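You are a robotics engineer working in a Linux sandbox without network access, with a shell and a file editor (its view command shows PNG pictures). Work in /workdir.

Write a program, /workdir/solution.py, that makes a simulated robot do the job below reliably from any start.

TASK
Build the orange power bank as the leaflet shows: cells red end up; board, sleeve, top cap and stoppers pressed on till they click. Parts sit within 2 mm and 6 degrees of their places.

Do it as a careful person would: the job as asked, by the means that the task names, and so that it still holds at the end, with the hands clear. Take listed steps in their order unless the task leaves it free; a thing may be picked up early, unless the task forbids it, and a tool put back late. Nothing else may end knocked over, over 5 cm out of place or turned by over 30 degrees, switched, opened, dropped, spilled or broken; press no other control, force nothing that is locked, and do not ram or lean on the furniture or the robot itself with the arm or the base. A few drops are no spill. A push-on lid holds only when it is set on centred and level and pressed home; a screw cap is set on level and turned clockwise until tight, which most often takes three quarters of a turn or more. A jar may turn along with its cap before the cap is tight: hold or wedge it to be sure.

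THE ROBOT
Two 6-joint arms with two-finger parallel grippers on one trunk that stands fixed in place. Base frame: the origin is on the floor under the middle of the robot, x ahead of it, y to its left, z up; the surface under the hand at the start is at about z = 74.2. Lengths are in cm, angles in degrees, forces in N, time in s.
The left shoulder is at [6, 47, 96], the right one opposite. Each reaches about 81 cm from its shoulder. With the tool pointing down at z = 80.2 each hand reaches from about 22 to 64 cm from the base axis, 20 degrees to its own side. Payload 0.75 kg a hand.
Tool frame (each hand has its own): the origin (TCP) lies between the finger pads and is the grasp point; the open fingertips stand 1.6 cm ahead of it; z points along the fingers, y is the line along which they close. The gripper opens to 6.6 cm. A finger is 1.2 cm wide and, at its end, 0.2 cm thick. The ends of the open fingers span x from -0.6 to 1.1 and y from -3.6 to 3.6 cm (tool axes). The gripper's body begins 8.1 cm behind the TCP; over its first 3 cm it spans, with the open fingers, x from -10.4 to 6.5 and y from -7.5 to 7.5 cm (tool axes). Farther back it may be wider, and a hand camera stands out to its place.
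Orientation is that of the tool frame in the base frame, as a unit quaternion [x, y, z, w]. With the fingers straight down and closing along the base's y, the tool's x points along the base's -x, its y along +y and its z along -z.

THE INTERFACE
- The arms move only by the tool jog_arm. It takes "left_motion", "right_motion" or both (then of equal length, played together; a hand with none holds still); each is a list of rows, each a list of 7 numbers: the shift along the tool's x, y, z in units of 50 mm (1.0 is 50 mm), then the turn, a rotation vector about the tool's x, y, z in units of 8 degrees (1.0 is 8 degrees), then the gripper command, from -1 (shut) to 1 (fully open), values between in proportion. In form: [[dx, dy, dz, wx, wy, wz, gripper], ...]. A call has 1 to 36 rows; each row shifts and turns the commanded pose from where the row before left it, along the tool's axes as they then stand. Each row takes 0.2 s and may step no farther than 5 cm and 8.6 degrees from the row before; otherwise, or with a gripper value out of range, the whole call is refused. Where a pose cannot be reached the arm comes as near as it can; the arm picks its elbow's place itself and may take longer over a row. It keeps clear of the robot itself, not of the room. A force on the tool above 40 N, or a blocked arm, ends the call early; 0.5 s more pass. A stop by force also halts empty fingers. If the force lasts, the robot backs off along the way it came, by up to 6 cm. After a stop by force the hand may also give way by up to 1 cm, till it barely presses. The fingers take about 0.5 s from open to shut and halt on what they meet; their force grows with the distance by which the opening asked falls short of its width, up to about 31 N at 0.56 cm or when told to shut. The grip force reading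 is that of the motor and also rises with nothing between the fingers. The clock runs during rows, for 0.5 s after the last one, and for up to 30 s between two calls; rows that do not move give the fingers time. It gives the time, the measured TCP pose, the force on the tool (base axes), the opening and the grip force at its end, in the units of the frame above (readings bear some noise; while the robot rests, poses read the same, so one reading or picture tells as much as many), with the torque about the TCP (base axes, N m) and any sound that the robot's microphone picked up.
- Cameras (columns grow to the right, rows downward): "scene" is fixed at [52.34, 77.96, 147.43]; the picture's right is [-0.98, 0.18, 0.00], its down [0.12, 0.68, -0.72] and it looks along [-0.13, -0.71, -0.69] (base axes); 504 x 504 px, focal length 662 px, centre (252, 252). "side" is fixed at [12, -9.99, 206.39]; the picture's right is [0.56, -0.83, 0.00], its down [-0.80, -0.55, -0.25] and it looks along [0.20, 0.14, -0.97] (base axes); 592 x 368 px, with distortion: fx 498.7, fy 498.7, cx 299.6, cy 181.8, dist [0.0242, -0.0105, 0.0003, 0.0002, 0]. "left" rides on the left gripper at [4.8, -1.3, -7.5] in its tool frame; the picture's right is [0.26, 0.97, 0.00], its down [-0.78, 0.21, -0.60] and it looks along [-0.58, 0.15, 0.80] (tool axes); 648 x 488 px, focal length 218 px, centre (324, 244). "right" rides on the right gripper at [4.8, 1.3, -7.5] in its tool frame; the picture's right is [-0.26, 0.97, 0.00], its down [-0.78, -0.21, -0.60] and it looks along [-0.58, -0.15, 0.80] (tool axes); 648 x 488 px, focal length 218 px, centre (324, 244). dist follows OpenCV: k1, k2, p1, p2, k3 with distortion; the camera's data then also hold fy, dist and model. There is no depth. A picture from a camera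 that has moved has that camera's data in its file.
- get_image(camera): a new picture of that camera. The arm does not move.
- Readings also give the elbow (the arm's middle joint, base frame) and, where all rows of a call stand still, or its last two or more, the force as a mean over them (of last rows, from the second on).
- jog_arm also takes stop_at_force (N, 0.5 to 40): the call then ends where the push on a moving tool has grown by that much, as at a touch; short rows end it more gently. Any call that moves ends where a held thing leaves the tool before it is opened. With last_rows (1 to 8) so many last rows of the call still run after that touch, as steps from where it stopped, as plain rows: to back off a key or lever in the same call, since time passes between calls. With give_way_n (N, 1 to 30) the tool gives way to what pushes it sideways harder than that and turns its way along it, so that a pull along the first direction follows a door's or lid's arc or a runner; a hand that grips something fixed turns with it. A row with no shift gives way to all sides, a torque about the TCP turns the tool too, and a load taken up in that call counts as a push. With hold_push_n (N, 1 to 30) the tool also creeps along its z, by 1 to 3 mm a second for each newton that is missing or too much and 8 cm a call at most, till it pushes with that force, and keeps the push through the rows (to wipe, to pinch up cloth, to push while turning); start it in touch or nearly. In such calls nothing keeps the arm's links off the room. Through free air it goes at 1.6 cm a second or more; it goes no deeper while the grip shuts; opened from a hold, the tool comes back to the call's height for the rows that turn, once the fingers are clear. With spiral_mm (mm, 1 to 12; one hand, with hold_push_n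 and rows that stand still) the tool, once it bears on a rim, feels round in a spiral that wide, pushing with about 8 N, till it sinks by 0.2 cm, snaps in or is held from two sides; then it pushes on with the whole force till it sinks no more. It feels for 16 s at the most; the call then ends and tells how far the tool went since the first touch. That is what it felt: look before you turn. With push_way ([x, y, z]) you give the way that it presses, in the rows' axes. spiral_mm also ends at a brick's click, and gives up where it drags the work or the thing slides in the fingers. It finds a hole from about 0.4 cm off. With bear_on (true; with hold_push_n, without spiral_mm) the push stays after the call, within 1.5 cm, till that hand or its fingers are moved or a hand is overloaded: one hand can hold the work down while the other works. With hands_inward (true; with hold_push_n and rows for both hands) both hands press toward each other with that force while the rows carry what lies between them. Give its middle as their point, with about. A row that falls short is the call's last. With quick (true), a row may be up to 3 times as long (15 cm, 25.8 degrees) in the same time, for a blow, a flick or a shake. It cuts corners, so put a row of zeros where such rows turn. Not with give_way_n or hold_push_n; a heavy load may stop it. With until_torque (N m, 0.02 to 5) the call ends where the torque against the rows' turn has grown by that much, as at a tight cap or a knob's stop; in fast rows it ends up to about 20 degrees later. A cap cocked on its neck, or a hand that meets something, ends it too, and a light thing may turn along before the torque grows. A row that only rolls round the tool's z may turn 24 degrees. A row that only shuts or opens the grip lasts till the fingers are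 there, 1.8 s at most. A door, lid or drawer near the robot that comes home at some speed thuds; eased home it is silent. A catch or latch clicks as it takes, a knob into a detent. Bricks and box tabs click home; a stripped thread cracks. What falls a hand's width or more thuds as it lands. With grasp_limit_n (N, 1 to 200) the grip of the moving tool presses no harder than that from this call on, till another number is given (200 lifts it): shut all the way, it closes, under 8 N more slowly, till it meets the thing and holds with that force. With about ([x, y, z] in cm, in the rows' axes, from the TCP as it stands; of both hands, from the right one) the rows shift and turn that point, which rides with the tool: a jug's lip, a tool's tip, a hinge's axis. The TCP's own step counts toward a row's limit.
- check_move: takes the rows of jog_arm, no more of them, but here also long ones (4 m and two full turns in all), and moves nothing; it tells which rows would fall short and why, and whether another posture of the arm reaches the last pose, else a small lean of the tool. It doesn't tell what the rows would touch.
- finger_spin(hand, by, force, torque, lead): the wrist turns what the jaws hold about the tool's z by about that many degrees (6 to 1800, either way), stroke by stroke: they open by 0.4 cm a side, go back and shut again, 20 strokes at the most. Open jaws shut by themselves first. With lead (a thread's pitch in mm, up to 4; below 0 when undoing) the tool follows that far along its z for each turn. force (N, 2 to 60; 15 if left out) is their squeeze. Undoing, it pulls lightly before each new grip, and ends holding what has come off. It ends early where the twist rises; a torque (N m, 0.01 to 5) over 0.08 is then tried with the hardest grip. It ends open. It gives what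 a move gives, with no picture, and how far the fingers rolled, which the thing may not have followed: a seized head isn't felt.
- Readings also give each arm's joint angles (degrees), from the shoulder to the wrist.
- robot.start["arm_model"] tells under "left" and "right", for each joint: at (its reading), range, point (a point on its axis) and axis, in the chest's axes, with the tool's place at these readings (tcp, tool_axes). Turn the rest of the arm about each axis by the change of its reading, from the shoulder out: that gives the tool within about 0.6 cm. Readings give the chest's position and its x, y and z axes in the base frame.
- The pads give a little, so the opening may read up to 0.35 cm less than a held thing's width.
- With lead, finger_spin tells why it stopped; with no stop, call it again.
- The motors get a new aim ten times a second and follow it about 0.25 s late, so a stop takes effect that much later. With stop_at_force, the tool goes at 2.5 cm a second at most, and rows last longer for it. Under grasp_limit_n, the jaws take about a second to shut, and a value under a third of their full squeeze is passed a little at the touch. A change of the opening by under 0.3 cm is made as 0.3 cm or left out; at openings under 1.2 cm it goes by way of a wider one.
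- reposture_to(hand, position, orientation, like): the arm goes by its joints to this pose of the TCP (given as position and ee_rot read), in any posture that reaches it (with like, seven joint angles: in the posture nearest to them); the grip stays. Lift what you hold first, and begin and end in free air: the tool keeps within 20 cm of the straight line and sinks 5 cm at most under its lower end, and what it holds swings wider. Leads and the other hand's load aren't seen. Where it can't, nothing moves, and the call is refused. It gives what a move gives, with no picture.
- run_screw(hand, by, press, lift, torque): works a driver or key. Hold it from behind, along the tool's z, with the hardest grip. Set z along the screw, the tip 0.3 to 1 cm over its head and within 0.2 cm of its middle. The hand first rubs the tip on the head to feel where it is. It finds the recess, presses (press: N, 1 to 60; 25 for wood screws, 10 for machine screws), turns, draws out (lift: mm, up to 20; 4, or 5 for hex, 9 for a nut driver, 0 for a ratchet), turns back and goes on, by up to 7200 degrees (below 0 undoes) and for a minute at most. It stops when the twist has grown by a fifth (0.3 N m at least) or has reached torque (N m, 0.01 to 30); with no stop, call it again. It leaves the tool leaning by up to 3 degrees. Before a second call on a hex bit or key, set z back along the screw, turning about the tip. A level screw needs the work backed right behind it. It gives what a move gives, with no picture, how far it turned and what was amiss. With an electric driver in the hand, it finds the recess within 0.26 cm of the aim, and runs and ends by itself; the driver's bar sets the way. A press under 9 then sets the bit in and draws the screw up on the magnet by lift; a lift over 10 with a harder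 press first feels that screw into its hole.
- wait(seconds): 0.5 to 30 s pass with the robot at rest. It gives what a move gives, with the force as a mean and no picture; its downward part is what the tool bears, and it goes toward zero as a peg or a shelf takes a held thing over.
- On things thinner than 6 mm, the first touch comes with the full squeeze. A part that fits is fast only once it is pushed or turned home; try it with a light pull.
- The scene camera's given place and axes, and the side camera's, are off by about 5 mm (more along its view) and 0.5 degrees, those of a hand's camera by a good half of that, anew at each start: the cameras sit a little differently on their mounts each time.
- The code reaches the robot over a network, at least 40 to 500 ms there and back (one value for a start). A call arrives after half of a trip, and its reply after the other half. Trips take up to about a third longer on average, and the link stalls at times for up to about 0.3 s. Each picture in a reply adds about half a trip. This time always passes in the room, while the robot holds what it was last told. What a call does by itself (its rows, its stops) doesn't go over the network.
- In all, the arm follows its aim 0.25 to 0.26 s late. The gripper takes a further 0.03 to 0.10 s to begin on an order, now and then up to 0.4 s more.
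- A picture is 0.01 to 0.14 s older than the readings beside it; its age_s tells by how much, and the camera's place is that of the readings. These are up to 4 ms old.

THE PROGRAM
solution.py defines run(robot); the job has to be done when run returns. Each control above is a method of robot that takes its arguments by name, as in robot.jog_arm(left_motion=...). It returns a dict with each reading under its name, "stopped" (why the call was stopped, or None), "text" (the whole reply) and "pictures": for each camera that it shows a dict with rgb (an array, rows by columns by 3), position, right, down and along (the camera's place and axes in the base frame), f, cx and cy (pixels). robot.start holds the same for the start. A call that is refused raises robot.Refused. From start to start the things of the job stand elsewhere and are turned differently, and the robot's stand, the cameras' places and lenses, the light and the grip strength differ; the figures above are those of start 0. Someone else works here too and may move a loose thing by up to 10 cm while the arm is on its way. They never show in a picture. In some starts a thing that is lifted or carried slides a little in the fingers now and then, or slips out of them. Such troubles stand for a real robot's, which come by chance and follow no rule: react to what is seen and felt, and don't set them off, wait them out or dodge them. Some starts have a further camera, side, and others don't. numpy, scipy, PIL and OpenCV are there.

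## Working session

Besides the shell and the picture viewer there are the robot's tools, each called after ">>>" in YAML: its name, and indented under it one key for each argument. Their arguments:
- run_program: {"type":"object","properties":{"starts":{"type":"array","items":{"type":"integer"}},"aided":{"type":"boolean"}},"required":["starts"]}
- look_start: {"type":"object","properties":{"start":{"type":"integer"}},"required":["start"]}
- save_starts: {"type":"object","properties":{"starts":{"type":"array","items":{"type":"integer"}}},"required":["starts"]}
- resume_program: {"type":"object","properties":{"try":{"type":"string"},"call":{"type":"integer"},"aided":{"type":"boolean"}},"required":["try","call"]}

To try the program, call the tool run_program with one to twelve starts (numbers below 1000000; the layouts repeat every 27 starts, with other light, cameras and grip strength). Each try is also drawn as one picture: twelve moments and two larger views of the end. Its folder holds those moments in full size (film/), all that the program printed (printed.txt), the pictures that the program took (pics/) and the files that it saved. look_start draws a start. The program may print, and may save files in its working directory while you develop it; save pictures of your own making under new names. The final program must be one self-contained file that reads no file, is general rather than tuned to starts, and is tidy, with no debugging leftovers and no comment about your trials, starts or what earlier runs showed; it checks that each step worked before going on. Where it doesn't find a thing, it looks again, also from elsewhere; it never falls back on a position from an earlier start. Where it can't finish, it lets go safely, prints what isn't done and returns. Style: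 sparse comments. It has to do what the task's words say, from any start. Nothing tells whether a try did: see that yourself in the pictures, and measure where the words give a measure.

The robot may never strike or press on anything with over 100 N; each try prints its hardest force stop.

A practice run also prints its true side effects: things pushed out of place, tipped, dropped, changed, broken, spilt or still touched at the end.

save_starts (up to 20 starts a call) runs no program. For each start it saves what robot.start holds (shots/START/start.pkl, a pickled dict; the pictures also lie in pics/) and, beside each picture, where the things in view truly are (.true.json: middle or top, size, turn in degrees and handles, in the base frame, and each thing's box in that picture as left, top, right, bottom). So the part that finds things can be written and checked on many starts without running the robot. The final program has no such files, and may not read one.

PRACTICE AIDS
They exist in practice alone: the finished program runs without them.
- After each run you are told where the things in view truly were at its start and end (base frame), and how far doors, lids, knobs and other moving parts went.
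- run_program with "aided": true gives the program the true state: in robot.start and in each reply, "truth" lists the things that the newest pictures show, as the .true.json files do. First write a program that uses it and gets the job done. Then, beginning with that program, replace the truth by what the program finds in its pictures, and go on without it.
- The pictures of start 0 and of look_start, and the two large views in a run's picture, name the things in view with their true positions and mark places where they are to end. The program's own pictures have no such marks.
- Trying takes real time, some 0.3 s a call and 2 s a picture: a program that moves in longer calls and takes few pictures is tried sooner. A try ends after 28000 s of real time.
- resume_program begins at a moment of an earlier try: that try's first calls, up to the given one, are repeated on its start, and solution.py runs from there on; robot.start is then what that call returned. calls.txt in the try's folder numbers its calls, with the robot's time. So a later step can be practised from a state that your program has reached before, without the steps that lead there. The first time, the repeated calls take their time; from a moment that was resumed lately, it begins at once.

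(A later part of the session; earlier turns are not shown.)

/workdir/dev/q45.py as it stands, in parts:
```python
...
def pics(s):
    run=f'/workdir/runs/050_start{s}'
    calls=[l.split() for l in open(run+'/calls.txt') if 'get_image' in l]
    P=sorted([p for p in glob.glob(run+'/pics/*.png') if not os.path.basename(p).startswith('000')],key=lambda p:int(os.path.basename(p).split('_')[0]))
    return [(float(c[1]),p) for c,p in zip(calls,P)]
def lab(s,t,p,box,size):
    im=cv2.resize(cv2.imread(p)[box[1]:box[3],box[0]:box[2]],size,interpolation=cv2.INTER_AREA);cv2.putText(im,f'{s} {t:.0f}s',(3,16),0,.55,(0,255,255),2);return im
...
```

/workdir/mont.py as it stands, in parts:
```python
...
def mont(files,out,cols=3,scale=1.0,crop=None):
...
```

View /workdir/v/a.png

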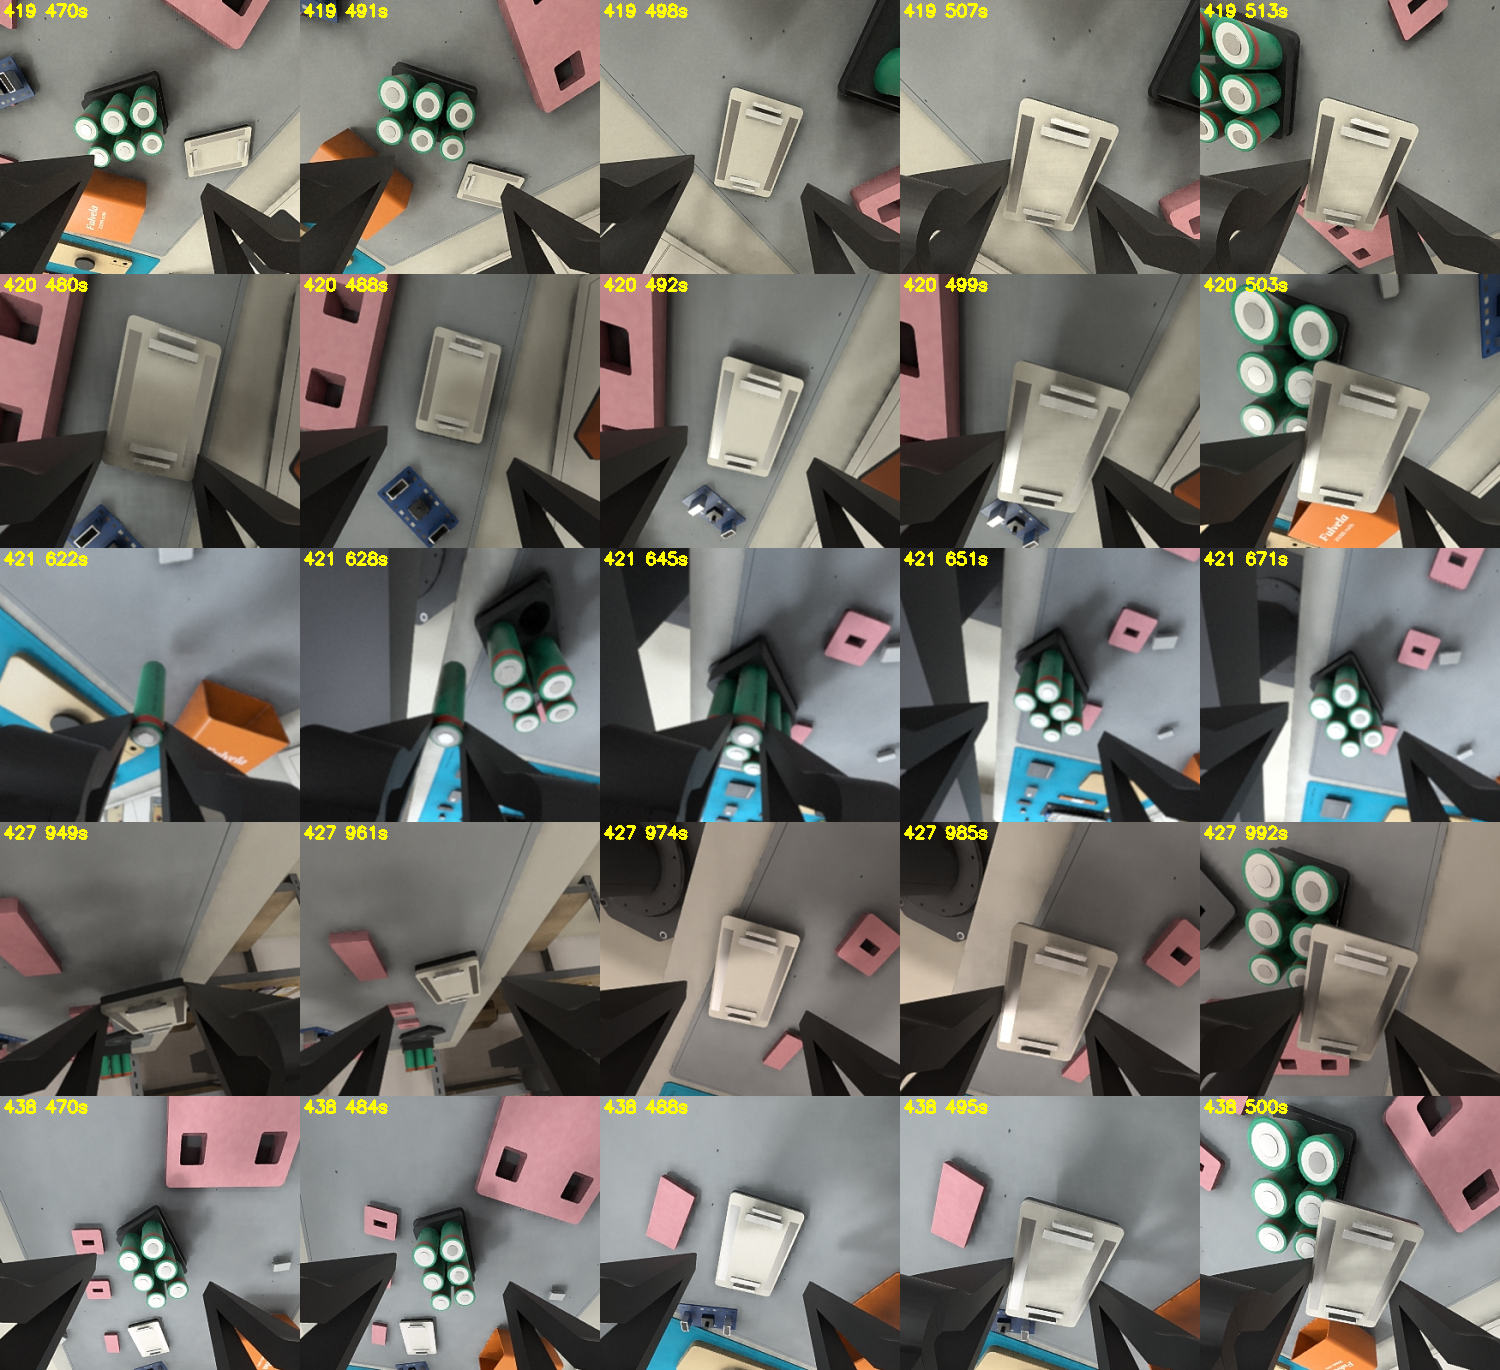

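View /workdir/v/b.png

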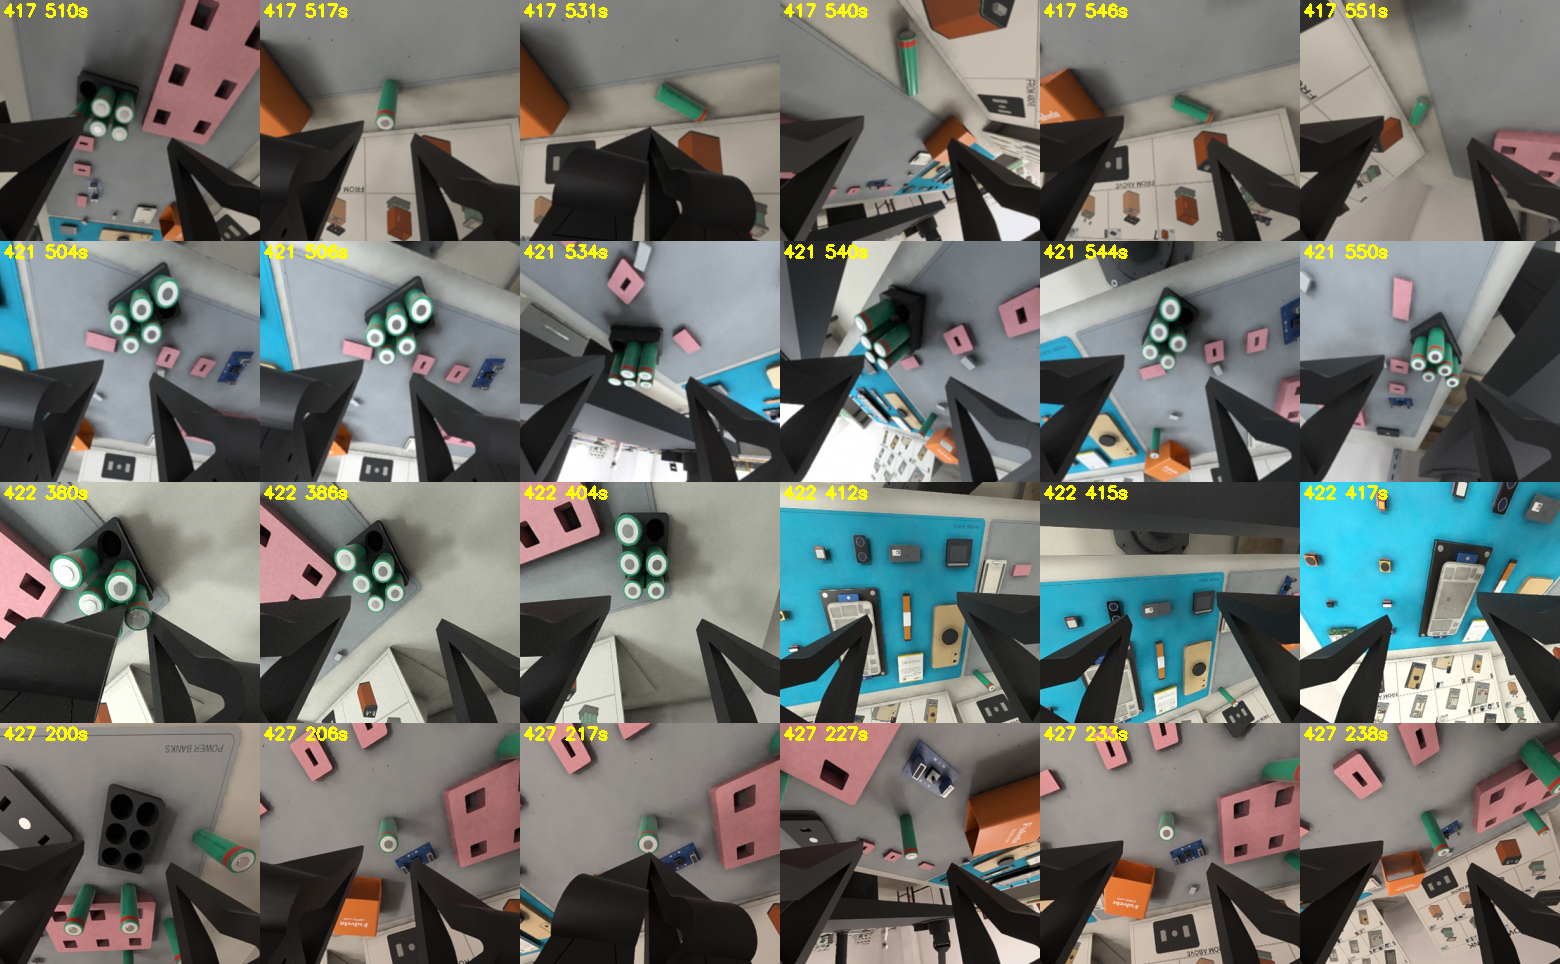

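```bash
cd /workdir; cat > dev/q46.py <<'E'
exec(open('/workdir/dev/q45.py').read().split('out=[]')[0])
out=[]
def starts(s):
    L=[l.split() for l in open(f'/workdir/runs/050_start{s}/calls.txt')]
    im=[(int(l[0]),float(l[1])) for l in L if 'get_image' in l]
    res=[]
    for k,(c,t) in enumerate(im[:-5]):
        if k>15 and im[k+3][0]-c<=7 and im[k-1][0]<c-2 and im[k+5][0]-c>10 and (not res or t-res[-1]>20): res.append(t)
    return res
for s in (422,418,423):
    T=starts(s);print(s,T);L=pics(s)
    for t0 in T[:3]:
        k=[t for t,_ in L].index(t0)
        for t,p in L[k-4:k+2]: out.append(lab(s,t,p,(60,0,590,440),(260,216)))
mont(out,'/workdir/v/b.png',6,1)
E
python dev/q46.py
```

```text
422 [112.4, 489.8, 709.6]
418 [110.3, 681.5]
423 [111.0, 604.6, 822.7]
```

View /workdir/v/b.png

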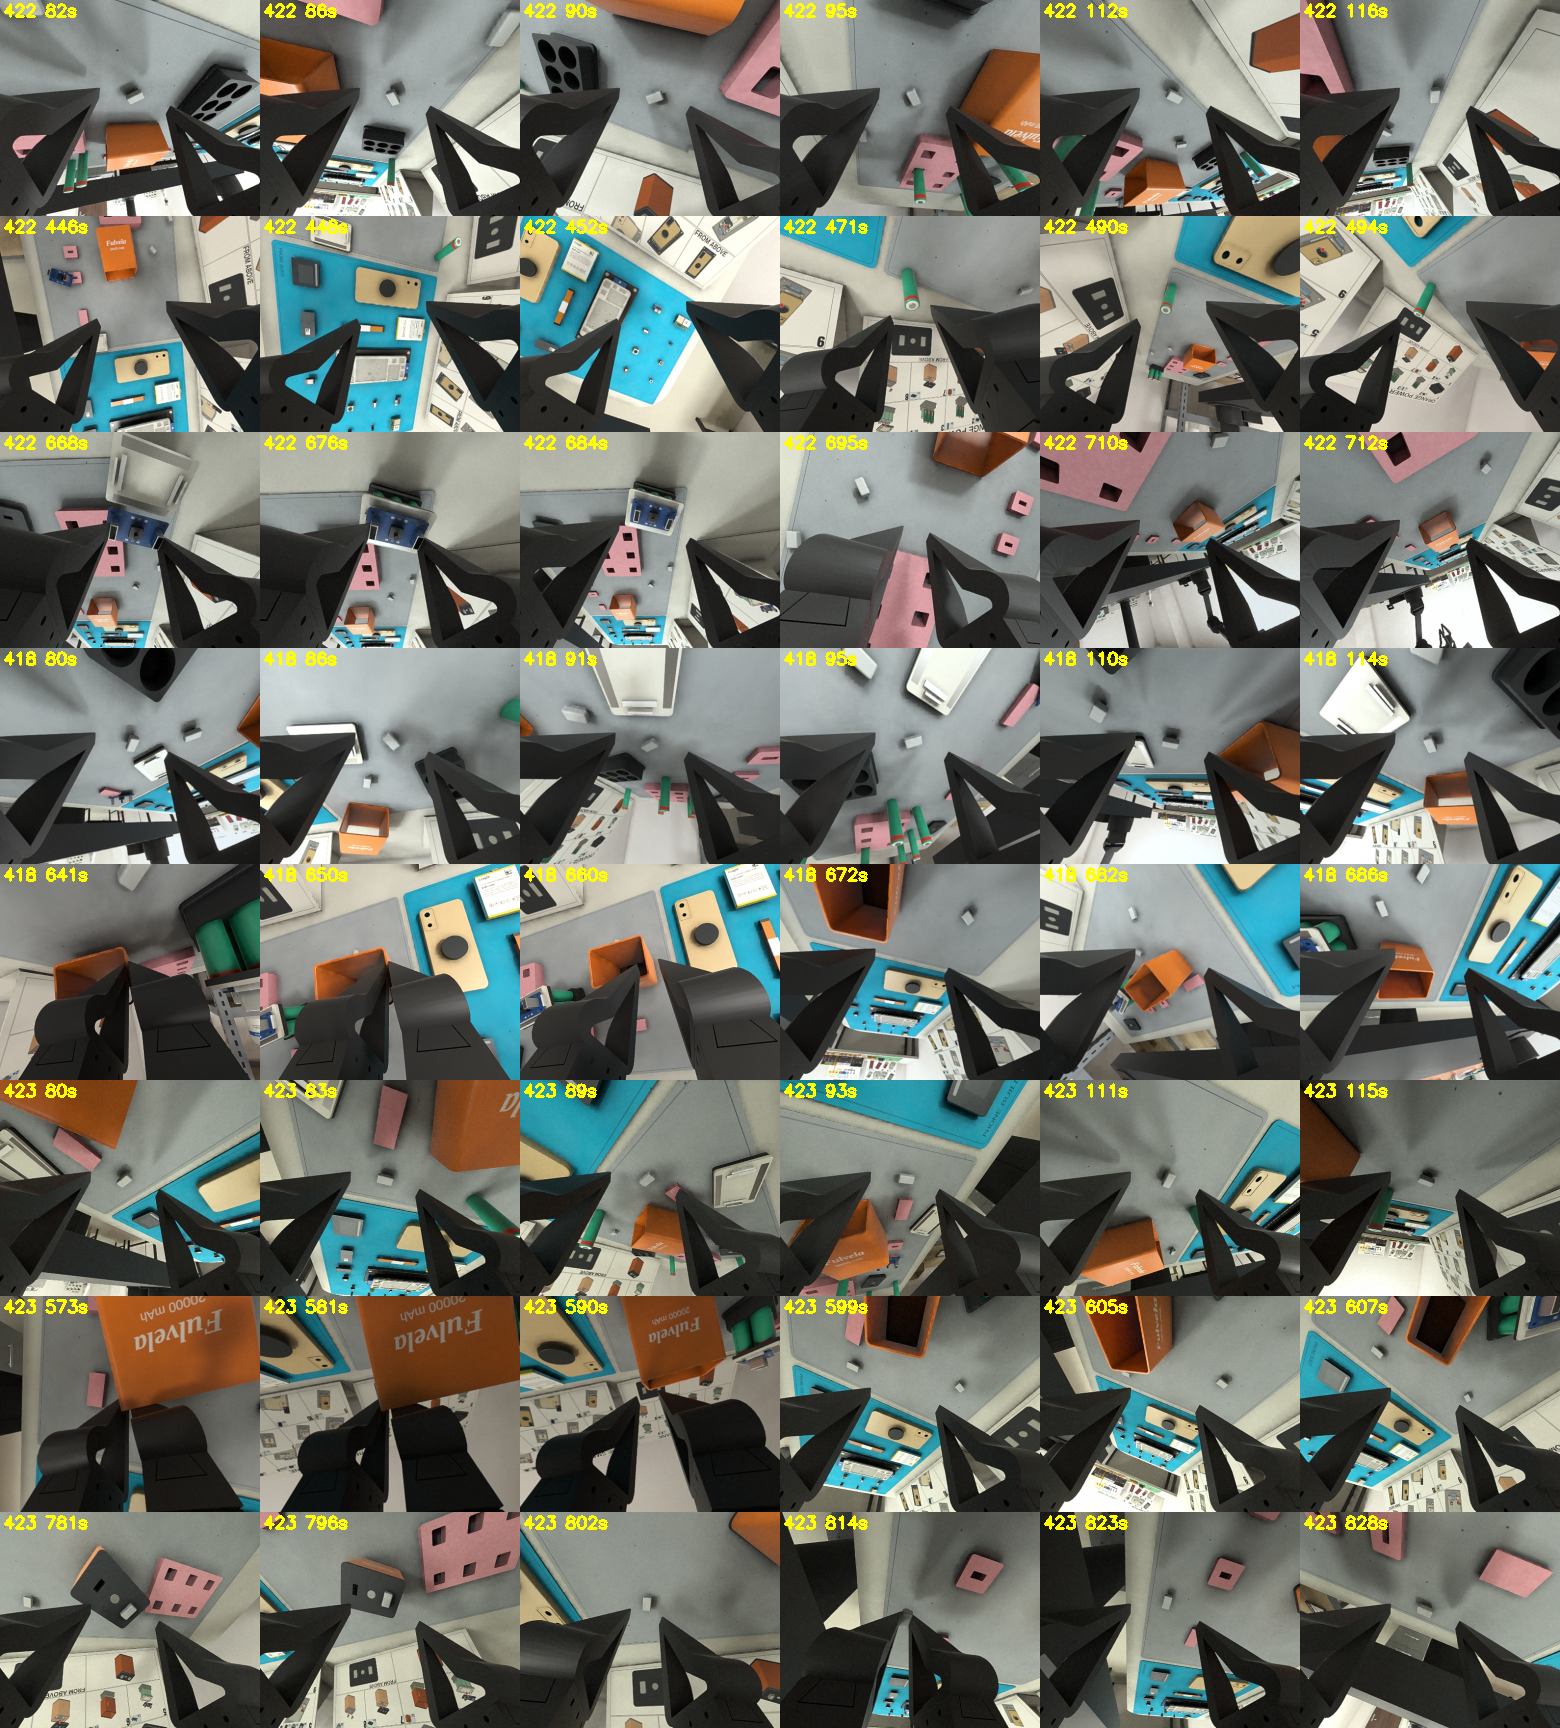

